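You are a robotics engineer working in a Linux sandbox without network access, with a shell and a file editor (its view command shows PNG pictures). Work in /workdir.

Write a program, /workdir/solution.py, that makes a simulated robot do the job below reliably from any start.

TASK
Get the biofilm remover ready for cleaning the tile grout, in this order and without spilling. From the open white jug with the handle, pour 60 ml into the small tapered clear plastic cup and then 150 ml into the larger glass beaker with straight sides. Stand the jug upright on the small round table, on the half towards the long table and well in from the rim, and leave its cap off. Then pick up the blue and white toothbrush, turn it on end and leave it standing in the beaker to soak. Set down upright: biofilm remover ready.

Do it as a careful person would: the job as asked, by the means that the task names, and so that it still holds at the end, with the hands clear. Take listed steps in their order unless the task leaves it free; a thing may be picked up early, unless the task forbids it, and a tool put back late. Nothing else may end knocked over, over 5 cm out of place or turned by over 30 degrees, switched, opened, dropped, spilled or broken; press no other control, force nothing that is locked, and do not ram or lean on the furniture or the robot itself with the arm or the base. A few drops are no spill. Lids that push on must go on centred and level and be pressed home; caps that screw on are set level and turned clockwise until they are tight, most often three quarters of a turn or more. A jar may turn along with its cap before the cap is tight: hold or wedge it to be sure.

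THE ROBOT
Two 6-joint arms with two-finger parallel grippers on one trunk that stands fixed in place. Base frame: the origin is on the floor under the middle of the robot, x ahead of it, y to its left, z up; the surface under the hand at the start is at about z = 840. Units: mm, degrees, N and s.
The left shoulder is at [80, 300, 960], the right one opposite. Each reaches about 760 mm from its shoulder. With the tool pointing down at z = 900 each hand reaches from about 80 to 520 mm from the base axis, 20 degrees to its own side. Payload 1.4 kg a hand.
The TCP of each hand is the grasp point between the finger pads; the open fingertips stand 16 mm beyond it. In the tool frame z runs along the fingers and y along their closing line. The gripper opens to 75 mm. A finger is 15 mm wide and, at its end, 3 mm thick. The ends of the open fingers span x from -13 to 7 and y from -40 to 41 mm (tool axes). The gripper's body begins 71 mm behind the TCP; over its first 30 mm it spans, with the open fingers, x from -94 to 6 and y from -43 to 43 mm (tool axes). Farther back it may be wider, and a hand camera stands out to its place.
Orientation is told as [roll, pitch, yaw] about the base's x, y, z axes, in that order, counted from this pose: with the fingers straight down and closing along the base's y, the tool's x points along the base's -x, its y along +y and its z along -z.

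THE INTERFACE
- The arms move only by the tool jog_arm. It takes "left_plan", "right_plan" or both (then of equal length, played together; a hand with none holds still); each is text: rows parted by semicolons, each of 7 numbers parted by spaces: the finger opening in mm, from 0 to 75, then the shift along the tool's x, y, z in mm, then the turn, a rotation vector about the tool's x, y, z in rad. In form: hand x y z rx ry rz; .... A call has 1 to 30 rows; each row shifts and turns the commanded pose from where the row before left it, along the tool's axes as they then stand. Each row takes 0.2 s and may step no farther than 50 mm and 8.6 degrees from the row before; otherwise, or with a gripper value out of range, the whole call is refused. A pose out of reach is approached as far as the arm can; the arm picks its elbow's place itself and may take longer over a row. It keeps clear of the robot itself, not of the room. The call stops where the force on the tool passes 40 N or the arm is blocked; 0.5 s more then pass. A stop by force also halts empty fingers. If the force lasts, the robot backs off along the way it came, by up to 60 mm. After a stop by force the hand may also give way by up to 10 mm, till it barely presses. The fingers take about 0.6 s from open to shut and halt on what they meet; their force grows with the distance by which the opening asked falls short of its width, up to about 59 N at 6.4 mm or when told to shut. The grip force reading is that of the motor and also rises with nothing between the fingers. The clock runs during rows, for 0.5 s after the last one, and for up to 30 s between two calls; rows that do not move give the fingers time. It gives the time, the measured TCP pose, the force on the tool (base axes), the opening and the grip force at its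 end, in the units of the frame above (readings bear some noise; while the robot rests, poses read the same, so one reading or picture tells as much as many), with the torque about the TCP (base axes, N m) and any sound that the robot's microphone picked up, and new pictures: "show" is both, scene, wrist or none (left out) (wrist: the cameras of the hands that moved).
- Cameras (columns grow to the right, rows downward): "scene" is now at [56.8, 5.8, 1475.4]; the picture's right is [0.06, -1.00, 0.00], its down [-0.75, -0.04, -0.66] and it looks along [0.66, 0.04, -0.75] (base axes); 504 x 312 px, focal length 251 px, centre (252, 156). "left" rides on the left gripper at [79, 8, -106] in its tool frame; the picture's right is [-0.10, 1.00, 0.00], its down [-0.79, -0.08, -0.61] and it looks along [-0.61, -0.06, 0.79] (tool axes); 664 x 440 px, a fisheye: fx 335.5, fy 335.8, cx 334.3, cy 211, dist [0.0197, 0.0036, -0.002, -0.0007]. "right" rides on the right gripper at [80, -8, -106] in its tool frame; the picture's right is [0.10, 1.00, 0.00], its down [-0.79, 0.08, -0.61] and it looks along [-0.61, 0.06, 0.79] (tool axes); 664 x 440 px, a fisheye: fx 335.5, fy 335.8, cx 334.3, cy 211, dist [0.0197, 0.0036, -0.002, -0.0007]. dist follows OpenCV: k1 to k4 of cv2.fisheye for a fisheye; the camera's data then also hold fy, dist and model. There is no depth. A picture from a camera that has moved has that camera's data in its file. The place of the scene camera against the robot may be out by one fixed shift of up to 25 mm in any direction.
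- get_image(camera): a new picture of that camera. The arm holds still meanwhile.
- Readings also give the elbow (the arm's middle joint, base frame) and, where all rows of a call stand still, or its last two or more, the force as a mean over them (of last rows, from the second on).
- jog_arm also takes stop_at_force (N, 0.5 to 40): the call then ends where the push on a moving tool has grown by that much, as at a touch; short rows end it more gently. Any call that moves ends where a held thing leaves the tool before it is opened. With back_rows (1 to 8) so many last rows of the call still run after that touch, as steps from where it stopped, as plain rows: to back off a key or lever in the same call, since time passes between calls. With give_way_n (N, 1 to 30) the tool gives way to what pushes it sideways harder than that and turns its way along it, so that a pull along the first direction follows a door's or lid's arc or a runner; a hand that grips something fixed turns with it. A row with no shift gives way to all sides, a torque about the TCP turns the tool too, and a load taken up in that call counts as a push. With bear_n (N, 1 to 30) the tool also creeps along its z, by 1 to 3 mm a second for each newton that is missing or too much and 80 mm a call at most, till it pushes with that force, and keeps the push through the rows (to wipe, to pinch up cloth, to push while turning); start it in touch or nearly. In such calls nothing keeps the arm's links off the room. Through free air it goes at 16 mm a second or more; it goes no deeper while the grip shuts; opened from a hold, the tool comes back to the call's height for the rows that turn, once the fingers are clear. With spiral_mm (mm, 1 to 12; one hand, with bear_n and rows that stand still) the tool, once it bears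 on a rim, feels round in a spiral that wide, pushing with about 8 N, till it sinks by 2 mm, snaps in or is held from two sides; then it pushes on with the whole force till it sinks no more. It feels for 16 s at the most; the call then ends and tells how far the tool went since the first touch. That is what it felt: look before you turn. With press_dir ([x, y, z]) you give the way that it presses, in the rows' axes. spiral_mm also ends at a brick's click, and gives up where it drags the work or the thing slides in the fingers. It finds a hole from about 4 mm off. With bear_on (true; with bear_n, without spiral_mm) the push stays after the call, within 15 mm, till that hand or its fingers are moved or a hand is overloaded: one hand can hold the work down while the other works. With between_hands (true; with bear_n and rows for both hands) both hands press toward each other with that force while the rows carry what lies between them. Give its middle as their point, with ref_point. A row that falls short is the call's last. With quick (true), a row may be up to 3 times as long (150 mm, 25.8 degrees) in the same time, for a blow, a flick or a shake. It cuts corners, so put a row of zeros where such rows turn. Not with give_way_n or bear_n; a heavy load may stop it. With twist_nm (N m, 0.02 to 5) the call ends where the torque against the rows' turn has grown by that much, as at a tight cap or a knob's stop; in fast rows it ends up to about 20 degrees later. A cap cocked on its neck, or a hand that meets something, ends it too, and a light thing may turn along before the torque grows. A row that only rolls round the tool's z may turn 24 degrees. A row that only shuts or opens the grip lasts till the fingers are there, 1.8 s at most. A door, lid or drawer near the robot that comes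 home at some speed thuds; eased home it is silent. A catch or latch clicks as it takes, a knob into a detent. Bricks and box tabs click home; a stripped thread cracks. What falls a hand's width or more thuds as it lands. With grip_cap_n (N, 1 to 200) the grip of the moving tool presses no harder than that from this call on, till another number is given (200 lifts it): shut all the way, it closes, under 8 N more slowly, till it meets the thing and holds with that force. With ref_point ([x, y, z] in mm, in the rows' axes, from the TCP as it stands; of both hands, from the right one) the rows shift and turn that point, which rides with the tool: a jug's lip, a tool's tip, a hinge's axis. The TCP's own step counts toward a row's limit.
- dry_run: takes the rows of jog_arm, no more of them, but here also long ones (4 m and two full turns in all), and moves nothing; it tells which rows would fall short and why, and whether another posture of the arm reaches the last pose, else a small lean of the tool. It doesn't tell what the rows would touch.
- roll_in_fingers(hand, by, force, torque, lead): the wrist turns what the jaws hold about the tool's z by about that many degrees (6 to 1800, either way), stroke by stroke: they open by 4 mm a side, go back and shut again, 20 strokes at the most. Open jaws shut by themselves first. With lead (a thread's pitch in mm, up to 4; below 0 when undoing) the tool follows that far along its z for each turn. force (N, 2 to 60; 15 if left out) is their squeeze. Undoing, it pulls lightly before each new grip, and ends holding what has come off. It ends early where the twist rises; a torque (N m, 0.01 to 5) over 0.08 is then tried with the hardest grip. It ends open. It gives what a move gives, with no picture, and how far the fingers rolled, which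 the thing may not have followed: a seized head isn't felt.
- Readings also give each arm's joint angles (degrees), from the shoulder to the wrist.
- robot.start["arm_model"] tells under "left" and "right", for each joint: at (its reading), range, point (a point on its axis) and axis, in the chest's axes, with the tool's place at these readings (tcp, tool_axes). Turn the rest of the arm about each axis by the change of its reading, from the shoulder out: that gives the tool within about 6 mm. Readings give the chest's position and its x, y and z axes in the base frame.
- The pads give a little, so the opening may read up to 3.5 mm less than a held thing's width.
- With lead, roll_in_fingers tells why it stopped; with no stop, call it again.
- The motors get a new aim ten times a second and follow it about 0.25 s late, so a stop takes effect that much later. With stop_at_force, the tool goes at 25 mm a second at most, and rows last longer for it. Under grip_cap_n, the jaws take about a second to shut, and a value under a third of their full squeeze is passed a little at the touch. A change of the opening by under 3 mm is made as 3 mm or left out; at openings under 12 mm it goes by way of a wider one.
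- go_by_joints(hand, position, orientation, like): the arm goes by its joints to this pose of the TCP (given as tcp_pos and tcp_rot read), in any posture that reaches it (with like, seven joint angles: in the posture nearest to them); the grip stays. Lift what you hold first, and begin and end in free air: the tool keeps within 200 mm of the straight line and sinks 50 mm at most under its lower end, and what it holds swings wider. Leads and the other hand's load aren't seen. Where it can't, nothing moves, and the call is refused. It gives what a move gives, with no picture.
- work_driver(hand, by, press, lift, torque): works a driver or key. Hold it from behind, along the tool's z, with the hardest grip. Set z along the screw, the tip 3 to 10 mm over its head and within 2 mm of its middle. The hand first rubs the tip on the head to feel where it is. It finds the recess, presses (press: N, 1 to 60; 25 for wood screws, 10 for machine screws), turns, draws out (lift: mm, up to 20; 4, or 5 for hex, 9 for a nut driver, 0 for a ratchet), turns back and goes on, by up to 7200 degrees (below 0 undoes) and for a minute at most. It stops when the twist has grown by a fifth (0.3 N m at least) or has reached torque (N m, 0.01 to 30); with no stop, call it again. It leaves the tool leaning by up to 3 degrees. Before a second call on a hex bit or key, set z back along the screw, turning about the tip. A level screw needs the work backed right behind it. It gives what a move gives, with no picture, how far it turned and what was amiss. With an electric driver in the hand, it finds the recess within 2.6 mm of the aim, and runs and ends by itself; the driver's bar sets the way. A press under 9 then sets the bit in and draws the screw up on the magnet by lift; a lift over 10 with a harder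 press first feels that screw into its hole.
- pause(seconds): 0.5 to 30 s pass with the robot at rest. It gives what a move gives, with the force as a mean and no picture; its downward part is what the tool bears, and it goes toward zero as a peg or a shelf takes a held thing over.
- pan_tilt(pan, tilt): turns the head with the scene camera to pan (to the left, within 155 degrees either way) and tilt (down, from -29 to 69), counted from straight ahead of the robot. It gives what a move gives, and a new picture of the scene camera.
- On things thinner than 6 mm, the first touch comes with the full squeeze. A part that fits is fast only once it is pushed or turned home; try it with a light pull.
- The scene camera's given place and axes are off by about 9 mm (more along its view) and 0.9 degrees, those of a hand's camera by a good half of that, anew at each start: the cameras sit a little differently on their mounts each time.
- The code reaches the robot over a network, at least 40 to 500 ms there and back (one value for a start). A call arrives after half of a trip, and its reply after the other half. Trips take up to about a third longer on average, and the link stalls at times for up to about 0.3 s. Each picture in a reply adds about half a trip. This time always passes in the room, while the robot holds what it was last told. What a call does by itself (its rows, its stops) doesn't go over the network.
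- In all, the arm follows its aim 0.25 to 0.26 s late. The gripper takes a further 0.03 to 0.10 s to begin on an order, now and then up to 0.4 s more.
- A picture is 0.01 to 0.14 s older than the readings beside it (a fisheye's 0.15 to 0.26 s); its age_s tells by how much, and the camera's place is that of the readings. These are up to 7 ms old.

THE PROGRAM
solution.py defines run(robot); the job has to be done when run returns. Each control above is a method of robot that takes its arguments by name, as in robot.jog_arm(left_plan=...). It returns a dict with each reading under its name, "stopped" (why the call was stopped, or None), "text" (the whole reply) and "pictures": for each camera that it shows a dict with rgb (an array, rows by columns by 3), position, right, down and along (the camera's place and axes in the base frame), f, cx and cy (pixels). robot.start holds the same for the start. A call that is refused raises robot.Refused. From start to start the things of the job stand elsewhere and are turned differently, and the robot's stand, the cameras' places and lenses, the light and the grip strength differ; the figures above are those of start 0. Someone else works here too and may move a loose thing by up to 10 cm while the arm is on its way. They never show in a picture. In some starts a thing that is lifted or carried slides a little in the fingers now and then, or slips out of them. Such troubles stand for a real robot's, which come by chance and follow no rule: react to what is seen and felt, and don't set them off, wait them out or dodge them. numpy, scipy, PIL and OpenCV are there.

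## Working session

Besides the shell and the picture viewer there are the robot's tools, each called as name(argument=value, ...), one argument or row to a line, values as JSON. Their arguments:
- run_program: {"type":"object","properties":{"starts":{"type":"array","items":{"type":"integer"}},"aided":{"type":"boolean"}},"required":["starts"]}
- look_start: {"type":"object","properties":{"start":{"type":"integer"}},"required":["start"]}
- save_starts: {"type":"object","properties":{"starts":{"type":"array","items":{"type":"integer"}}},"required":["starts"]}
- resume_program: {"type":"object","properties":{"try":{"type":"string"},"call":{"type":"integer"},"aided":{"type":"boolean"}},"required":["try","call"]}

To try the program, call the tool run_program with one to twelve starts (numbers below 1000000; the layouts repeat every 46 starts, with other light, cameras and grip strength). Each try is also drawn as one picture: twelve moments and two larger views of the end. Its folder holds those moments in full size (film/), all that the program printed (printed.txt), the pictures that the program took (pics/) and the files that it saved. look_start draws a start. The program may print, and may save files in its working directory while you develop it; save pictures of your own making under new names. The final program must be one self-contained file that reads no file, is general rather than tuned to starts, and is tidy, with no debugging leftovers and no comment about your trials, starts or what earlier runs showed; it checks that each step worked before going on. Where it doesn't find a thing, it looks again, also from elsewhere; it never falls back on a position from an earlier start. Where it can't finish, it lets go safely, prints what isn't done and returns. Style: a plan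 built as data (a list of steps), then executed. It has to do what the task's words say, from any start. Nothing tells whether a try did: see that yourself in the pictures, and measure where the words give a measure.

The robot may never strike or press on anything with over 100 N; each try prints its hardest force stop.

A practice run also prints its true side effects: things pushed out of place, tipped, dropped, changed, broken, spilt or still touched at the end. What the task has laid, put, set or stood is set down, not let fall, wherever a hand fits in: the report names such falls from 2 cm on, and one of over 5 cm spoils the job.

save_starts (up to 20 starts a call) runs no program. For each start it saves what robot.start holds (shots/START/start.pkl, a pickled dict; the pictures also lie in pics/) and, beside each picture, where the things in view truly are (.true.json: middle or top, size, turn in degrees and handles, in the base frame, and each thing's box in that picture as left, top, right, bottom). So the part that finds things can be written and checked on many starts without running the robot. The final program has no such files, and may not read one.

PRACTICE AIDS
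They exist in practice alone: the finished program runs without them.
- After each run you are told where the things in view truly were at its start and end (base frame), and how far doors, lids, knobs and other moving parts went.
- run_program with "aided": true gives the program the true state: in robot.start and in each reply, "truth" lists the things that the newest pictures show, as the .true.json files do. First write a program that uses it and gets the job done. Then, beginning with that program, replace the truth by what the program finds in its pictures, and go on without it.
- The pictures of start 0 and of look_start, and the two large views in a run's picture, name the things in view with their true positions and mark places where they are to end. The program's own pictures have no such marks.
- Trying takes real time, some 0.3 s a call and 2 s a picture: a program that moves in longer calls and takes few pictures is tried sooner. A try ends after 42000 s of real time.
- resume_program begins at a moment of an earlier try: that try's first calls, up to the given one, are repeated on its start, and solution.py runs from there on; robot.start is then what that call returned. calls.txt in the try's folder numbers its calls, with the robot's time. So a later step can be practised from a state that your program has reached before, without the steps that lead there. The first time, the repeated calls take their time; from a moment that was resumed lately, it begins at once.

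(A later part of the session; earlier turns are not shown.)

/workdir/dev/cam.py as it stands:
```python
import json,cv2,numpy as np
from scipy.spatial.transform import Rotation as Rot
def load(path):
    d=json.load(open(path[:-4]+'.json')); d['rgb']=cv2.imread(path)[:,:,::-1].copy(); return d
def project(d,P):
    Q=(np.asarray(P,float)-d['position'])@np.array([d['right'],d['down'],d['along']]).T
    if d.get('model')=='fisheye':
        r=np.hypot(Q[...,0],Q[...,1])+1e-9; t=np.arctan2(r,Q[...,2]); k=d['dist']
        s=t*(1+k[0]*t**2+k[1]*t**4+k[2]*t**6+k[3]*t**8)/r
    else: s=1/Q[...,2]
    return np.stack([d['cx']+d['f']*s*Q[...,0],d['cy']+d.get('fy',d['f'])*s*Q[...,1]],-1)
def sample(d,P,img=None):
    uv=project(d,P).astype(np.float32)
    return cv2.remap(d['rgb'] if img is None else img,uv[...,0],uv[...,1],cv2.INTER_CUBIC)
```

View /workdir/dev/g.png

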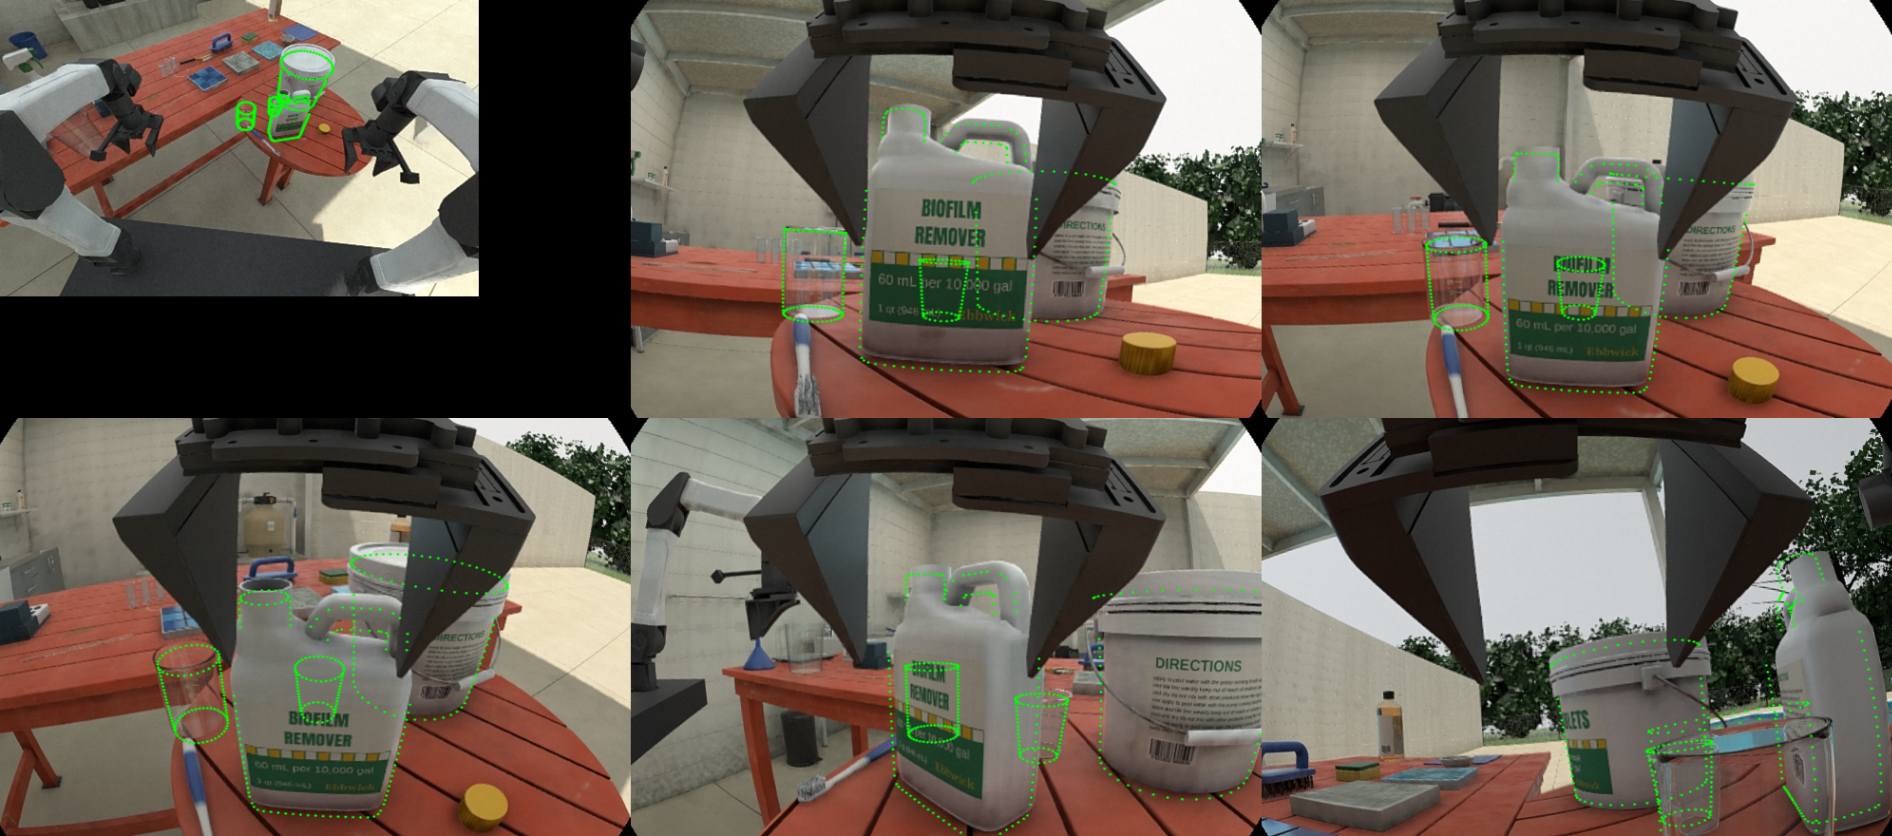

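```bash
cd /workdir; ls -la src dev runs | head -120
```

```text
dev:
total 6784
drwxr-xr-x 2 agent agent    4096 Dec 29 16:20 .
drwxr-xr-x 8 agent agent    4096 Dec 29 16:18 ..
-rwxr-xr-x 1 agent agent     170 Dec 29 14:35 build.sh
-rw-r--r-- 1 agent agent     740 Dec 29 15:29 cam.py
-rw-r--r-- 1 agent agent     534 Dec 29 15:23 crop.py
-rw-r--r-- 1 agent agent     929 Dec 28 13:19 e1.py
-rw-r--r-- 1 agent agent    1489 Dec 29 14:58 e10.py
-rw-r--r-- 1 agent agent    1599 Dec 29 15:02 e11.py
-rw-r--r-- 1 agent agent     811 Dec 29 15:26 e12.py
-rw-r--r-- 1 agent agent    2823 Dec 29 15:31 e13.py
-rw-r--r-- 1 agent agent    1067 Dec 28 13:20 e2.py
-rw-r--r-- 1 agent agent     899 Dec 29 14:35 e3.py
-rw-r--r-- 1 agent agent    1473 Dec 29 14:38 e4.py
-rw-r--r-- 1 agent agent    1236 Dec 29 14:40 e5.py
-rw-r--r-- 1 agent agent    1439 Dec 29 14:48 e6.py
-rw-r--r-- 1 agent agent    1232 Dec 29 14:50 e7.py
-rw-r--r-- 1 agent agent    1206 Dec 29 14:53 e8.py
-rw-r--r-- 1 agent agent     768 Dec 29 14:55 e9.py
-rw-r--r-- 1 agent agent    1088 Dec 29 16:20 env.py
-rw-r--r-- 1 agent agent 2117369 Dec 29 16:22 g.png
-rw-r--r-- 1 agent agent     514 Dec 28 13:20 grid.py
-rw-r--r-- 1 agent agent    2111 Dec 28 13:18 kin.py
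-rw-r--r-- 1 agent agent     548 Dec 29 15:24 lay.py
-rw-r--r-- 1 agent agent    7518 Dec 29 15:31 lib.py
-rw-r--r-- 1 agent agent 3080334 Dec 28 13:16 m1.png
-rw-r--r-- 1 agent agent    3136 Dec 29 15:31 mock.py
-rw-r--r-- 1 agent agent     416 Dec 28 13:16 mont.py
-rw-r--r-- 1 agent agent    1668 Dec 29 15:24 plan1.py
-rw-r--r-- 1 agent agent    1858 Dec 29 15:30 plan2.py
-rw-r--r-- 1 agent agent    1442 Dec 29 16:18 plan3.py
-rwxr-xr-x 1 agent agent     151 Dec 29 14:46 show.sh
-rw-r--r-- 1 agent agent     614 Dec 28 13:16 summ.py
-rw-r--r-- 1 agent agent     342 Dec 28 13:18 t.py
-rw-r--r-- 1 agent agent 1609804 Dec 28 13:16 z.png

runs:
total 104
drwxr-xr-x 26 agent agent 4096 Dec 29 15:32 .
drwxr-xr-x  8 agent agent 4096 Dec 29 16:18 ..
drwxr-xr-x  2 agent agent 4096 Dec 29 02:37 005_start0
drwxr-xr-x  2 agent agent 4096 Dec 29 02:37 006_start5
drwxr-xr-x  2 agent agent 4096 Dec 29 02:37 007_start5
drwxr-xr-x  4 agent agent 4096 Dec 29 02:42 008_start5
drwxr-xr-x  4 agent agent 4096 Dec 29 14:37 009_start5
drwxr-xr-x  4 agent agent 4096 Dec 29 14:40 010_start5
drwxr-xr-x  4 agent agent 4096 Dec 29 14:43 011_start11
drwxr-xr-x  4 agent agent 4096 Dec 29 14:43 011_start32
drwxr-xr-x  4 agent agent 4096 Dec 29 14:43 011_start37
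drwxr-xr-x  4 agent agent 4096 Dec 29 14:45 011_start5
drwxr-xr-x  4 agent agent 4096 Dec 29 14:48 012_start37
drwxr-xr-x  4 agent agent 4096 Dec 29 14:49 013_start37
drwxr-xr-x  4 agent agent 4096 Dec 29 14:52 014_start37
drwxr-xr-x  4 agent agent 4096 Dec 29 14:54 015_start11
drwxr-xr-x  4 agent agent 4096 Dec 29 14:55 015_start37
drwxr-xr-x  4 agent agent 4096 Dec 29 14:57 016_start11
drwxr-xr-x  4 agent agent 4096 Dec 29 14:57 016_start32
drwxr-xr-x  4 agent agent 4096 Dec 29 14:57 016_start37
drwxr-xr-x  4 agent agent 4096 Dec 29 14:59 017_start37
drwxr-xr-x  4 agent agent 4096 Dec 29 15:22 018_start19
drwxr-xr-x  4 agent agent 4096 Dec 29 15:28 019_start28
drwxr-xr-x  4 agent agent 4096 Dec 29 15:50 020_start12
drwxr-xr-x  4 agent agent 4096 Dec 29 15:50 020_start19
drwxr-xr-x  4 agent agent 4096 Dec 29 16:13 020_start20

src:
total 44
drwxr-xr-x 2 agent agent  4096 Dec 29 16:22 .
drwxr-xr-x 8 agent agent  4096 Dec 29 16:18 ..
-rw-r--r-- 1 agent agent  4734 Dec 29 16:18 a_kin.py
-rw-r--r-- 1 agent agent  8237 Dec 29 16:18 b_geo.py
-rw-r--r-- 1 agent agent 13360 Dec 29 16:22 c_vis.py
```

```bash
cd /workdir; cat src/a_kin.py src/b_geo.py
```

```text
"""Doses the biofilm remover into the cup and the beaker, stands the jug back and puts the toothbrush in to soak.

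Lengths are in mm, angles in degrees, poses are (position, rotation matrix) in the robot's base frame.
"""
import math

import cv2
import numpy as np
from scipy.optimize import least_squares
from scipy.spatial import cKDTree
from scipy.spatial.transform import Rotation


class Trouble(Exception):
    """A step could not be done."""


# ---------------------------------------------------------------- kinematics

TABLE = 840.0
UP = np.array([0.0, 0.0, 1.0])
FINGERS_DOWN = np.diag([-1.0, 1.0, -1.0])
ARM_BASE = {'left': np.array([60.0, 300.0, 960.0]), 'right': np.array([60.0, -300.0, 960.0])}
SHOULDER, UPPER_ARM, FOREARM, ELBOW_OFFSET, WRIST = 20.0, 264.0, 252.2, 13.77, 74.0
WRIST_TO_TCP = np.array([44.0, 0.0, 166.3])
JOINT_LOW = np.array([-148.0, -88.0, 15.0, -88.0, -88.0, -118.0])
JOINT_HIGH = np.array([148.0, 118.0, 175.0, 88.0, 88.0, 118.0])
STIFFNESS = np.array([80.0, 80.0, 80.0, 10.0, 10.0, 10.0])
CAMERA_ON_TOOL = {'left': np.array([79.0, 8.0, -106.0]), 'right': np.array([80.0, -8.0, -106.0])}


def rx(angle):
    c, s = math.cos(math.radians(angle)), math.sin(math.radians(angle))
    return np.array([[1, 0, 0], [0, c, -s], [0, s, c]])


def ry(angle):
    c, s = math.cos(math.radians(angle)), math.sin(math.radians(angle))
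    return np.array([[c, 0, s], [0, 1, 0], [-s, 0, c]])


def rz(angle):
    c, s = math.cos(math.radians(angle)), math.sin(math.radians(angle))
    return np.array([[c, -s, 0], [s, c, 0], [0, 0, 1]])


def turn(vector):
    return Rotation.from_rotvec(np.radians(vector)).as_matrix()


def turn_of(matrix):
    return np.degrees(Rotation.from_matrix(matrix).as_rotvec())


def wrap(angle):
    return (angle + 180.0) % 360.0 - 180.0


def bearing(vector):
    return math.degrees(math.atan2(vector[1], vector[0]))


def towards(azimuth):
    return rz(azimuth)[:, 0]


def on_table(xy, height=0.0):
    return np.array([xy[0], xy[1], TABLE + height])


def aim(azimuth, dip):
    """Tool rotation with the fingers along an azimuth, dipped below level, closing horizontally."""
    return rz(azimuth) @ ry(dip - 90) @ FINGERS_DOWN


def compose(a, b):
    return a[0] + a[1] @ b[0], a[1] @ b[1]


def invert(a):
    return -a[1].T @ a[0], a[1].T


def place(pose, points):
    return pose[0] + np.asarray(points, float) @ pose[1].T


def blend(a, b, share):
    return a[0] + share * (b[0] - a[0]), a[1] @ turn(share * turn_of(a[1].T @ b[1]))


def chain(hand, q):
    """Tool pose, and a point on each joint's axis with its direction."""
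    yaw = rz(q[0])
    shoulder = ARM_BASE[hand] + SHOULDER * yaw[:, 0]
    elbow = shoulder + UPPER_ARM * (yaw @ ry(q[1]))[:, 2]
    wrist = elbow + FOREARM * (yaw @ ry(q[1] + q[2] - ELBOW_OFFSET))[:, 2]
    link = yaw @ ry(q[1] + q[2] + q[3])
    centre = wrist + WRIST * link[:, 2]
    rot = link @ rx(q[4]) @ rz(q[5])
    points = np.array([ARM_BASE[hand], shoulder, elbow, wrist, centre, centre])
    axes = np.array([UP, yaw[:, 1], yaw[:, 1], yaw[:, 1], link[:, 0], rot[:, 2]])
    return (centre + rot @ WRIST_TO_TCP, rot), points, axes


def joints(hand, pose):
    """Joint angles for a tool pose, and the reach that is left to spare."""
    centre = pose[0] - pose[1] @ WRIST_TO_TCP - ARM_BASE[hand]
    yaw = bearing(centre)
    m = rz(-yaw) @ pose[1]
    slope = math.degrees(math.atan2(m[0, 2], m[2, 2]))
    slope += 360 * (slope < -60)
    out = math.hypot(centre[0], centre[1]) - SHOULDER - WRIST * math.sin(math.radians(slope))
    high = centre[2] - WRIST * math.cos(math.radians(slope))
    span = math.hypot(out, high)
    bend = math.acos(min(1.0, max(-1.0, (span ** 2 - UPPER_ARM ** 2 - FOREARM ** 2) / (2 * UPPER_ARM * FOREARM))))
    lean = math.degrees(math.atan2(out, high)
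                        - math.atan2(FOREARM * math.sin(bend), UPPER_ARM + FOREARM * math.cos(bend)))
    elbow = math.degrees(bend) + ELBOW_OFFSET
    swing = math.degrees(math.asin(min(1.0, max(-1.0, -m[1, 2]))))
    roll = math.degrees(math.atan2(m[1, 0], m[1, 1]))
    return np.array([yaw, lean, elbow, slope - lean - elbow, swing, roll]), UPPER_ARM + FOREARM - span


def ease(hand, pose):
    """How far a pose lies within the arm's limits: in mm of reach, a degree of a joint counting as 2 mm."""
    q, spare = joints(hand, pose)
    return min(spare, 2 * np.min(JOINT_HIGH - q), 2 * np.min(np.delete(q - JOINT_LOW, 2)))


def give(hand, q, centre_of_mass):
    """Degrees by which each joint yields to one newton hanging at a point of the tool."""
    pose, points, axes = chain(hand, q)
    torque = np.sum(axes * np.cross(place(pose, centre_of_mass) - points, -UP), axis=1) / 1000
    return np.degrees(torque / STIFFNESS)


# ---------------------------------------------------------------- shapes

def block(x, y, z, step=16.0):
    axes = [np.linspace(a, b, int(abs(b - a) / step) + 2) for a, b in (x, y, z)]
    return np.stack(np.meshgrid(*axes), -1).reshape(-1, 3)


def ring(radius, z, x=0.0, count=16):
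    angle = (np.arange(count) + 0.5) * 2 * np.pi / count
    return np.c_[x + radius * np.cos(angle), radius * np.sin(angle), np.full(count, float(z))]


def rounded(back, front, half, corner, z):
    """Outline of a rectangle with round corners."""
    points = ring(corner, z)
    points[:, 0] += np.where(points[:, 0] > 0, front - corner, back + corner)
    points[:, 1] += np.sign(points[:, 1]) * (half - corner)
    return points


# The jug's frame stands in the middle of its foot, with x towards the spout.
NECK = np.array([42.0, 0.0, 196.0])
NECK_RADIUS = 17.5
JUG_CLOUD = np.vstack([rounded(-63.5, 63.5, 32, 14, z) for z in np.linspace(0, 135, 10)]
                      + [block((-32, 32), (y, y), (0, 135)) for y in (-32, 32)]
                      + [ring(r, z, NECK[0]) for r, z in ((23, 160), (NECK_RADIUS, 175), (NECK_RADIUS, 196))]
                      + [block((-60, 12), (-8, 8), (150, 190))])
JUG_MASS_CENTRE = np.array([0.0, 0.0, 55.0])
BODY_GRIP = (np.array([-40.0, 0.0, 110.0]), aim(0, 13))

HAND_CLOUD = np.vstack([[[x, side * (33 + 22 * t), 16 - 87 * t] for t in np.linspace(0, 1, 7)
                         for x in np.linspace(-13 - 81 * t, 7, 6) for side in (-1, 1)],
                        block((-94, 7), (-52, 52), (-101, -71), 24), block((-78, -10), (-34, 34), (-240, -101), 24),
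                        block((7, 60), (-12, 12), (-118, -98), 24), block((60, 100), (-22, 22), (-126, -90), 24)])


def arm_cloud(hand, pose):
    """Points on the hand and around the forearm."""
    _, points, _ = chain(hand, joints(hand, pose)[0])
    line = np.vstack([np.linspace(points[2], points[3], 10), np.linspace(points[3], points[4], 3)])
    return np.vstack([place(pose, HAND_CLOUD)] + [line + 38 * way for way in np.r_[np.eye(3), -np.eye(3)]])


def headroom(points, posts, side, floor=0.0):
    """Least height of the points over the table and over the posts (x, y, radius, height) that they come near."""
    below = np.full(len(points), floor)
    for x, y, radius, height in posts:
        near = (points[:, 0] - x) ** 2 + (points[:, 1] - y) ** 2 < (radius + side) ** 2
        below[near] = np.maximum(below[near], height)
    return np.min(points[:, 2] - TABLE - below)


def elbow_room(points, posts, above=15.0):
    """Least sideways distance to the posts, of those points that do not pass over them."""
    room = 200.0
    for x, y, radius, height in posts:
        low = points[points[:, 2] < TABLE + height + above]
        if len(low):
            room = min(room, np.min(np.hypot(low[:, 0] - x, low[:, 1] - y)) - radius)
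    return room


# ---------------------------------------------------------------- planning the pours

TILT_ALIGN, TILT_READY, TILT_MOST = 42.0, 57.0, 92.0


class Stance:
    """The jug by the place of its lip, its heading, the side that it tips to (from the spout) and its tilt."""

    def __init__(self, lip, heading, side, tilt):
        self.lip, self.heading, self.side, self.tilt = np.array(lip, float), heading, side, tilt

    def but(self, **changes):
        return Stance(**{**vars(self), **changes})

    def toward(self, other, share):
        return Stance(**{k: v + share * (getattr(other, k) - v) for k, v in vars(self).items()})

    def lip_on_jug(self):
        return NECK + NECK_RADIUS * towards(self.side)

    def pose(self):
        rot = rz(self.heading + self.side) @ ry(self.tilt) @ rz(-self.side)
        return self.lip - rot @ self.lip_on_jug(), rot

    def raised(self, by):
        return self.but(lip=self.lip + by * UP)


def stance_of(pose, side):
    """The stance of an upright jug."""
    return Stance(place(pose, NECK + NECK_RADIUS * towards(side)), bearing(pose[1][:, 0]), side, 0.0)


def load_cloud(grip):
    return np.vstack([JUG_CLOUD, place(grip, HAND_CLOUD)])


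def pouring_stance(vessel, heading, side, tilt, cloud, posts, margin=18.0):
    """The lowest stance with the lip over a vessel (x, y, radius, height)."""
    lip = on_table(vessel, vessel[3] + 32) - 7 * towards(heading + side)
    stance = Stance(lip, heading, side, tilt)
    return stance.raised(max(0.0, margin - headroom(place(stance.pose(), cloud), posts, 12, 10.0)))


def plan_pour(vessel, grip, posts):
    """Heading and side of the pours that clear everything, the lowest and roomiest first."""
    cloud = load_cloud(grip)
    tall = [post for post in posts if post[3] > 150]
    low = [post for post in posts if post[3] <= 150]
    radial = bearing(on_table(vessel) - ARM_BASE['right'])
    found = []
    for side in (90, 80, 70, -90, -80, -70):
        for heading in radial + np.arange(-52, 53, 4):
            stances = [pouring_stance(vessel, heading, side, tilt, cloud, low) for tilt in (TILT_READY, 72, 88)]
            spare = min(ease('right', compose(s.pose(), grip)) for s in stances)
            room = min(elbow_room(place(s.pose(), cloud), tall) for s in stances)
            if spare > 6 and room > 12:
                cost = (stances[1].lip[2] - TABLE + 0.5 * (90 - abs(side)) + 25 * (side < 0) + max(0, 35 - room)
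                        + max(0, 20 - spare) + 0.2 * abs(heading - radial))
                found.append((cost, heading, side))
    return sorted(found)


def plan_carry(start, goal, grip, posts, margin=30.0):
    """Stances from one to another, lifted so that the whole way between them is clear; None if there is no way."""
    cloud = load_cloud(grip)
    tall = [post for post in posts if post[3] > 150]
    low = [post for post in posts if post[3] <= 150]
    legs = int(max(np.linalg.norm((goal.lip - start.lip)[:2]) / 90, abs(goal.heading - start.heading) / 25,
                   abs(goal.tilt - start.tilt) / 22)) + 1
    for detour in (0, 30, 60, 90, 120):
        fine = []
        for share in np.linspace(0, 1, 4 * legs + 1):
            stance = start.toward(goal, share)
            back = towards(bearing(ARM_BASE['right'] - stance.lip))
            stance = stance.but(lip=stance.lip + detour * math.sin(math.pi * share) * back)
            fine.append(stance.raised(TABLE - place(stance.pose(), cloud)[:, 2].min()))
        lifts = [margin - headroom(place(s.pose(), cloud), low, 20, 10.0) for s in fine]
        way = [fine[k].raised(max(lifts[max(0, k - 4):k + 5])) for k in range(0, len(fine), 4)]
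        between = [way[k // 4].toward(way[min(legs, k // 4 + 1)], k % 4 / 4) for k in range(1, len(fine))]
        if (min(elbow_room(place(s.pose(), cloud), tall) for s in between) > 10
                and min(ease('right', compose(s.pose(), grip)) for s in way) > 2):
            return way
    return None


def watching_pose(hand, spot, azimuth, dip):
    """Tool pose that puts the hand's camera on a spot."""
    rot = aim(azimuth, dip)
    return spot - rot @ CAMERA_ON_TOOL[hand], rot


def plan_watch(vessel, busy, posts, height):
    """A pose for the left hand from which it sees a vessel from the side, clear of the busy points."""
    tree = cKDTree(busy)
    others = [post for post in posts if post[3] > 40 and np.hypot(post[0] - vessel[0], post[1] - vessel[1]) > 1]
    options = []
    for azimuth in range(85, 200, 5):
        hidden = 0.0
        for x, y, radius, _ in others:
            along, across = (rz(-azimuth) @ [x - vessel[0], y - vessel[1], 0])[:2]
            if along > 0:
                hidden = max(hidden, min(1.0, (radius + vessel[2] + 6 - abs(across)) / (2 * vessel[2])))
        for distance in range(220, 470, 20):
            for askew in (-24, 0, 24):
                options.append((distance + 260 * hidden + 0.5 * abs(askew), azimuth, distance, askew))
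    for _, azimuth, distance, askew in sorted(options):
        pose = watching_pose('left', on_table(vessel, height) + distance * towards(azimuth), azimuth + 180 + askew, 22)
        if ease('left', pose) > 10:
            cloud = arm_cloud('left', pose)
            if elbow_room(cloud, posts) > 25 and tree.query(cloud, distance_upper_bound=45)[0].min() > 40:
                return pose
    return None
```

```bash
cd /workdir; cat src/c_vis.py; cat dev/env.py dev/lay.py
```

```text
# ---------------------------------------------------------------- pictures

PLANK = 75.3


def blur(image, sigma):
    return cv2.GaussianBlur(image, (0, 0), sigma)


def unit(vectors):
    return vectors / (np.linalg.norm(vectors, axis=-1, keepdims=True) + 1e-9)


def lookup(image, uv):
    """Image values at pixel positions of any shape; zero outside the picture."""
    flat = uv.reshape(-1, 2).astype(np.float32)
    rows = np.zeros((-(-len(flat) // 1024) * 1024, 2), np.float32)
    rows[:len(flat)] = flat
    values = cv2.remap(image, rows.reshape(-1, 1024, 2), None, cv2.INTER_LINEAR)
    return values.reshape(len(rows), -1)[:len(flat)].reshape(uv.shape[:-1] + image.shape[2:])


class View:
    """A picture with its camera. `pose` starts as the robot reports it and can be corrected from what is seen."""

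    def __init__(self, picture):
        self.rgb = np.asarray(picture['rgb'], np.float32)
        axes = np.array([picture['right'], picture['down'], picture['along']], float).T
        self.pose = self.reported = (np.array(picture['position'], float), Rotation.from_matrix(axes).as_matrix())
        self.focal = np.array([picture['f'], picture.get('fy', picture['f'])])
        self.centre = np.array([picture['cx'], picture['cy']]) - 0.5
        self.lens = picture.get('dist') if picture.get('model') == 'fisheye' else None
        self.open = np.ones(self.rgb.shape[:2], np.float32)
        self.fields = {}

    def bend(self, angle):
        k, square = self.lens, angle * angle
        return angle * (1 + square * (k[0] + square * (k[1] + square * (k[2] + square * k[3]))))

    def pixels(self, local):
        """Pixel positions of points given in the camera's frame."""
        if self.lens is None:
            scale = 1 / np.maximum(local[..., 2:], 1.0)
        else:
            off = np.hypot(local[..., :1], local[..., 1:2]) + 1e-6
            scale = self.bend(np.minimum(np.arctan2(off, local[..., 2:]), 1.5)) / off
        return self.centre + self.focal * scale * local[..., :2]

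    def project(self, points):
        return self.pixels((points - self.pose[0]) @ self.pose[1])

    def rays(self, uv):
        """Directions, in the camera's frame, of pixel positions."""
        flat = (uv - self.centre) / self.focal
        off = np.linalg.norm(flat, axis=-1, keepdims=True) + 1e-9
        angle = np.arctan(off) if self.lens is None else off
        for _ in range(0 if self.lens is None else 3):
            angle = angle * off / self.bend(angle)
        return np.concatenate([flat / off * np.sin(angle), np.cos(angle)], -1)

    def ground(self, uv, height=0.0):
        """Where the rays through pixels meet a level plane; very far away for those that do not."""
        rays = self.rays(uv) @ self.pose[1].T
        return self.pose[0] + rays * (self.pose[0][2] - TABLE - height) / np.maximum(-rays[..., 2:], 1e-3)

    def field(self, name):
        if name not in self.fields:
            self.fields[name] = getattr(self, 'make_' + name)()
        return self.fields[name]

    def make_red(self):
        r, g, _ = cv2.split(blur(self.rgb, 0.7))
        return np.clip(((r - g) / (r + g + 12) - 0.12) / 0.16, 0, 1)

    def make_light(self):
        return np.log(self.rgb + 14)

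    def make_edges(self):
        """Edge strength against the surroundings, with its direction as a doubled angle."""
        smooth = blur(self.field('light'), 0.7)
        gx, gy = (cv2.Scharr(smooth, -1, *order) / 32 for order in ((1, 0), (0, 1)))
        xx, yy, xy = ((a * b).mean(2) for a, b in ((gx, gx), (gy, gy), (gx, gy)))
        level = np.maximum(blur(xx + yy, 2.0) * 1.5, xx + yy) + 0.014 ** 2
        return np.dstack([xx - yy, 2 * xy]) / level[..., None] * self.open[..., None]

    def edges(self, sigma):
        if sigma not in self.fields:
            self.fields[sigma] = blur(self.field('edges'), sigma) * math.hypot(1.2, sigma) / 1.2
        return self.fields[sigma]

    def cover(self, hand, opening):
        """Blinds the parts of a hand's picture that show its own gripper."""
        side = 1 if hand == 'left' else -1
        axes = np.array([[-0.10 * side, 1.0, 0.0], [-0.79, -0.08 * side, -0.61], [-0.61, -0.06 * side, 0.79]]).T
        inner = opening / 2 - 2
        parts = [block((-94, 10), (-66, 66), (-72, -66), 12)]
        parts += [np.array([[x, way * (inner + y), z] for x, y, z in
                            ((9, 0, 18), (-15, 0, 18), (9, 7, 18), (9, 0, -70), (9, 30, -70), (-94, 0, -70),
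                             (-94, 30, -70))]) for way in (-1, 1)]
        for part in parts:
            hull = cv2.convexHull(self.pixels((part - CAMERA_ON_TOOL[hand]) @ axes).astype(np.int32))
            cv2.fillConvexPoly(self.open, hull, 0.0)
        self.open = cv2.erode(self.open, np.ones((5, 5), np.uint8))


def refine(score, start, spread, rounds=8, count=160):
    """Climbs to the nearest peak of a score that takes many parameter sets at once."""
    random = np.random.default_rng(0)
    middle, shape = np.array(start, float), np.diag(np.square(np.array(spread, float)))
    for _ in range(rounds):
        tries = middle + random.standard_normal((count, len(middle))) @ np.linalg.cholesky(shape).T
        best = tries[np.argsort(-score(tries))[:count // 8]]
        shape = 0.25 * shape + 0.75 * (best - middle).T @ (best - middle) / len(best)
        middle = best.mean(0)
    return middle, float(score(middle[None])[0])


def plank_marks(view):
    """Pixels on the dark gaps between red planks, and pixels a little further along each gap."""
    smooth = blur(view.field('light')[..., 0], 1.1)
    xx, yy, xy = (cv2.Sobel(smooth, -1, *order) / 4 for order in ((2, 0), (0, 2), (1, 1)))
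    depth = (xx + yy) / 2 + np.hypot((xx - yy) / 2, xy)
    v, u = np.nonzero((depth > 0.018) & (view.open > 0))
    angle = 0.5 * np.arctan2(2 * xy[v, u], xx[v, u] - yy[v, u])
    uv, across = np.c_[u, v].astype(float), np.c_[np.cos(angle), np.sin(angle)]
    before, here, after = (lookup(depth, uv + k * across) for k in (-1, 0, 1))
    sides = [lookup(view.field('red'), uv + k * across) for k in (-5, 5)]
    keep = (here > before) & (here >= after) & (np.minimum(*sides) > 0.8)
    uv += across * np.clip(0.5 * (before - after) / (before - 2 * here + after - 1e-9), -1, 1)[:, None]
    return uv[keep], (uv + 2 * across[:, ::-1] * [1, -1])[keep]


def plank_heading(view):
    """Azimuth of the small table's planks, from a camera whose pose is about right."""
    points = view.ground(plank_marks(view)[0])[:, :2]
    points = points[np.linalg.norm(points, axis=1) < 1100]
    azimuths = np.arange(0, 180, 0.25)
    across = points @ np.array([np.sin(np.radians(azimuths)), -np.cos(np.radians(azimuths))])
    strength = [np.abs(np.exp(2j * np.pi * across / (PLANK * k)).sum(0)) for k in np.arange(0.94, 1.07, 0.02)]
    return float(azimuths[np.max(strength, axis=0).argmax()])


def level_by_planks(view, heading, table, doubt):
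    """Corrects a camera's turn and height so that the planks lie flat, evenly spaced and along their heading.

    `doubt` is how far, in degrees, the pose may be out. Returns how well the planks tell the pose (0 = not at all).
    """
    marks = [view.rays(uv) @ view.pose[1].T for uv in plank_marks(view)]
    eye, high = view.pose[0], view.pose[0][2] - TABLE
    along, across = towards(heading), towards(heading + 90)
    spots = [ray * high / np.maximum(-ray[:, 2:], 1e-3) for ray in marks]
    keep = ((marks[0][:, 2] < -0.17) & (np.linalg.norm((eye + spots[0])[:, :2] - table, axis=1) < 340)
            & (np.abs(unit(spots[1] - spots[0]) @ along) > 0.92))
    rays = marks[0][keep]
    if len(rays) < 60:
        return 0.0
    rays = rays[np.linspace(0, len(rays) - 1, min(len(rays), 240)).astype(int)]
    limits = np.array([doubt, doubt, doubt, 3.0 + doubt])

    def phases(sets):
        turned = np.einsum('nij,mj->nmi', turn(sets[:, :3]), rays)
        return (turned @ across) * (high + sets[:, 3:4]) / np.maximum(-turned[..., 2], 0.05) * 2 * np.pi / PLANK

    def score(sets):
        return np.abs(np.exp(1j * phases(sets)).mean(1)) - 0.01 * np.square(sets / limits).sum(1)

    sets = np.random.default_rng(0).standard_normal((2500, 4)) * limits
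    best = max((refine(score, start, limits / 3, 6, 80) for start in sets[np.argsort(-score(sets))[:4]]),
               key=lambda found: found[1])[0]
    reach = high / -(rays @ turn(best[:3]).T)[:, 2]
    pixel = np.maximum(reach / view.focal[0] * np.hypot(1, reach / high * np.abs(rays @ across)), 0.5)

    def misses(p):
        return np.angle(np.exp(1j * (phases(p[None])[0] - p[4]))) * PLANK / (2 * np.pi) / pixel

    start = np.r_[best, np.angle(np.exp(1j * phases(best[None])).mean())]
    for scale in (3.0, 1.0):
        start = least_squares(lambda p: np.r_[misses(p), p[:4] / limits * 2], start, loss='cauchy', f_scale=scale).x
    good = np.abs(misses(start)) < 1.5
    lines = np.round((phases(start[None])[0] - start[4])[good] / (2 * np.pi))
    if good.mean() < 0.5 or np.sum(np.unique(lines, return_counts=True)[1] >= 8) < 3:
        return 0.0
    view.pose = (eye + start[3] * UP, turn(start[:3]) @ view.pose[1])
    return float(good.mean())


# ---------------------------------------------------------------- outlines

def tube(path, radius, step=7.0):
    """Samples (point, direction, radius) along a line of points."""
    path, samples = np.array(path, float), []
    for a, b in zip(path, path[1:]):
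        count = max(1, round(np.linalg.norm(b - a) / step))
        samples += [np.r_[a + (b - a) * (k + 0.5) / count, unit(b - a), radius] for k in range(count)]
    return np.array(samples)


def loop(points, step=7.0):
    return tube(np.vstack([points, points[:1]]), 0.0, step)


def flanks(samples, eye):
    """The two edges that a tube shows to an eye, as points, directions and outward normals."""
    normals = unit(np.cross(samples[:, 3:6], samples[:, :3] - eye))
    normals = np.vstack([normals, -normals])
    samples = np.vstack([samples, samples])
    return samples[:, :3] + normals * samples[:, 6:], samples[:, 3:6], normals


def cone_sides(eye, x, low, high, step=7.0):
    """The two side edges of an upright round thing between two (radius, z)."""
    off = eye[:2] - [x, 0]
    slope = (high[0] - low[0]) / (high[1] - low[1])
    spread = math.degrees(math.acos(np.clip((low[0] + slope * (eye[2] - low[1])) / np.linalg.norm(off), -1, 1)))
    ways = [towards(bearing(off) + side * spread) for side in (-1, 1)]
    return np.vstack([tube([r * way + [x, 0, z] for r, z in (low, high)], 0.0, step) for way in ways])


def facing(samples, eye, middle):
    """Those samples of an anticlockwise level loop that are on the near side."""
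    return samples[np.sum(np.cross(samples[:, 3:6], UP) * (eye - samples[:, :3]), axis=1) > 0]


class Vessel:
    """A clear round vessel; its rim and foot both show all round."""

    def __init__(self, foot, rim, height, wall, floor):
        self.foot, self.radius, self.height, self.wall, self.floor = foot, rim, height, wall, floor
        self.rim = loop(ring(rim, height, count=32))
        self.base = loop(ring(foot, 1.0, count=20))

    def outline(self, eye):
        sides = cone_sides(eye, 0, (self.foot, 2), (self.radius - 0.8, self.height - 2), 4.5)
        return np.vstack([self.rim, self.base, sides])[:, :6]

    def inner(self, z):
        return self.foot + (self.radius - 0.8 - self.foot) * z / self.height - self.wall

    def volume(self, z):
        low, high = self.inner(self.floor), self.inner(z)
        return np.pi * (z - self.floor) * (low * low + low * high + high * high) / 3000


class Pail:
    radius, height = 108.0, 182.0
    lid, base = loop(ring(106, 179, count=48), 14), loop(ring(90, 1, count=40), 14)

    def outline(self, eye):
        top = self.lid if eye[2] > 200 else facing(self.lid, eye, 0)
        return np.vstack([top, facing(self.base, eye, 0), cone_sides(eye, 0, (90, 4), (100, 140), 10)])[:, :6]


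class Jug:
    radius, height = 66.0, 196.0
    corners = [(tube([(49.5 * a, 18 * b, 6), (49.5 * a, 18 * b, 132)], 14), a, b) for a in (-1, 1) for b in (-1, 1)]
    base = loop(rounded(-62.5, 62.5, 31, 13, 1.0))
    mouth = np.vstack([loop(ring(NECK_RADIUS - 1, 196, NECK[0], 20))])
    handle = tube([(6, 0, 168), (-2, 0, 180), (-8, 0, 183), (-40, 0, 183), (-50, 0, 177), (-52, 0, 158)], 7.5, 6)

    def outline(self, eye):
        parts = [facing(self.base, eye, 0)[:, :6], np.hstack(flanks(self.handle, eye)[:2]),
                 (self.mouth if eye[2] > 200 else facing(self.mouth, eye, 0))[:, :6],
                 cone_sides(eye, NECK[0], (NECK_RADIUS, 173), (NECK_RADIUS, 195), 4.5)[:, :6]]
        for samples, a, b in self.corners:
            points, ways, normals = flanks(samples, eye)
            parts.append(np.hstack([points, ways])[(normals[:, 0] * a >= 0) & (normals[:, 1] * b > 0)])
        return np.vstack(parts)


CUP, BEAKER, PAIL, JUG = Vessel(22.0, 29.5, 68.0, 0.8, 1.5), Vessel(34.5, 35.5, 95.0, 1.5, 2.0), Pail(), Jug()


def edge_score(view, points, ways, sigma):
    """How well outlines (sets x samples x 3, in the camera's frame) lie on the picture's edges."""
    uv = view.pixels(points)
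    step = unit(view.pixels(points + ways) - uv)
    edges = lookup(view.edges(sigma), uv)
    return (edges[..., 0] * (step[..., 1] ** 2 - step[..., 0] ** 2) - edges[..., 1] * 2 * step[..., 0] * step[..., 1])
import sys,glob,time,json,pickle,os; sys.path.insert(0,'/workdir/dev')
exec(''.join(open(f).read() for f in sorted(glob.glob('/workdir/src/[a-f]_*.py'))))
from cam import load; from lay import layout
def V(path,opening=75):
    v=View(load(path))
    for h in ('left','right'):
        if path.endswith(h+'.png'): v.cover(h,opening)
    return v
def bgr(v): return np.clip(v.rgb[:,:,::-1],0,255).astype(np.uint8).copy()
def dots(im,uv,col=(0,255,0),sc=1,r=1):
    for p in np.reshape(uv,(-1,2)):
        if np.abs(p).max()<5000: cv2.circle(im,(int((p[0]+.5)*sc*16),int((p[1]+.5)*sc*16)),int(r*16),col,-1,cv2.LINE_AA,4)
def sheet(ims,nc,path='/workdir/dev/g.png',sc=1):
    h=max(i.shape[0] for i in ims); w=max(i.shape[1] for i in ims)
    ims=[cv2.copyMakeBorder(i,0,h-i.shape[0],0,w-i.shape[1],0) for i in ims]
    while len(ims)%nc: ims.append(ims[0]*0)
    g=np.vstack([np.hstack(ims[i:i+nc]) for i in range(0,len(ims),nc)])
    cv2.imwrite(path,g if sc==1 else cv2.resize(g,None,fx=sc,fy=sc,interpolation=cv2.INTER_AREA))
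np.set_printoptions(precision=1,suppress=True,linewidth=170)
import json,numpy as np
def layout(s):
    th={}
    for c in ['scene','left','right']:
        for t in json.load(open(f'/workdir/shots/{s}/pics/000_{c}.true.json'))['things']: th.setdefault(t['name'],t)
    B=np.array(th['lab beaker']['centre'][:2]); j=th['biofilm remover jug']
    return dict(beaker=B,cup=np.array(th['dosing cup']['centre'][:2]),jug=np.array(j['centre'][:2]),hd=(j['yaw']+360)%360-180,
      pail=B+[202,-236],centre=B+[10,-289],cap=B+[-27,-329],tb=np.array(th['toothbrush']['centre'][:2]),tby=th['toothbrush']['yaw'],all=th)
```

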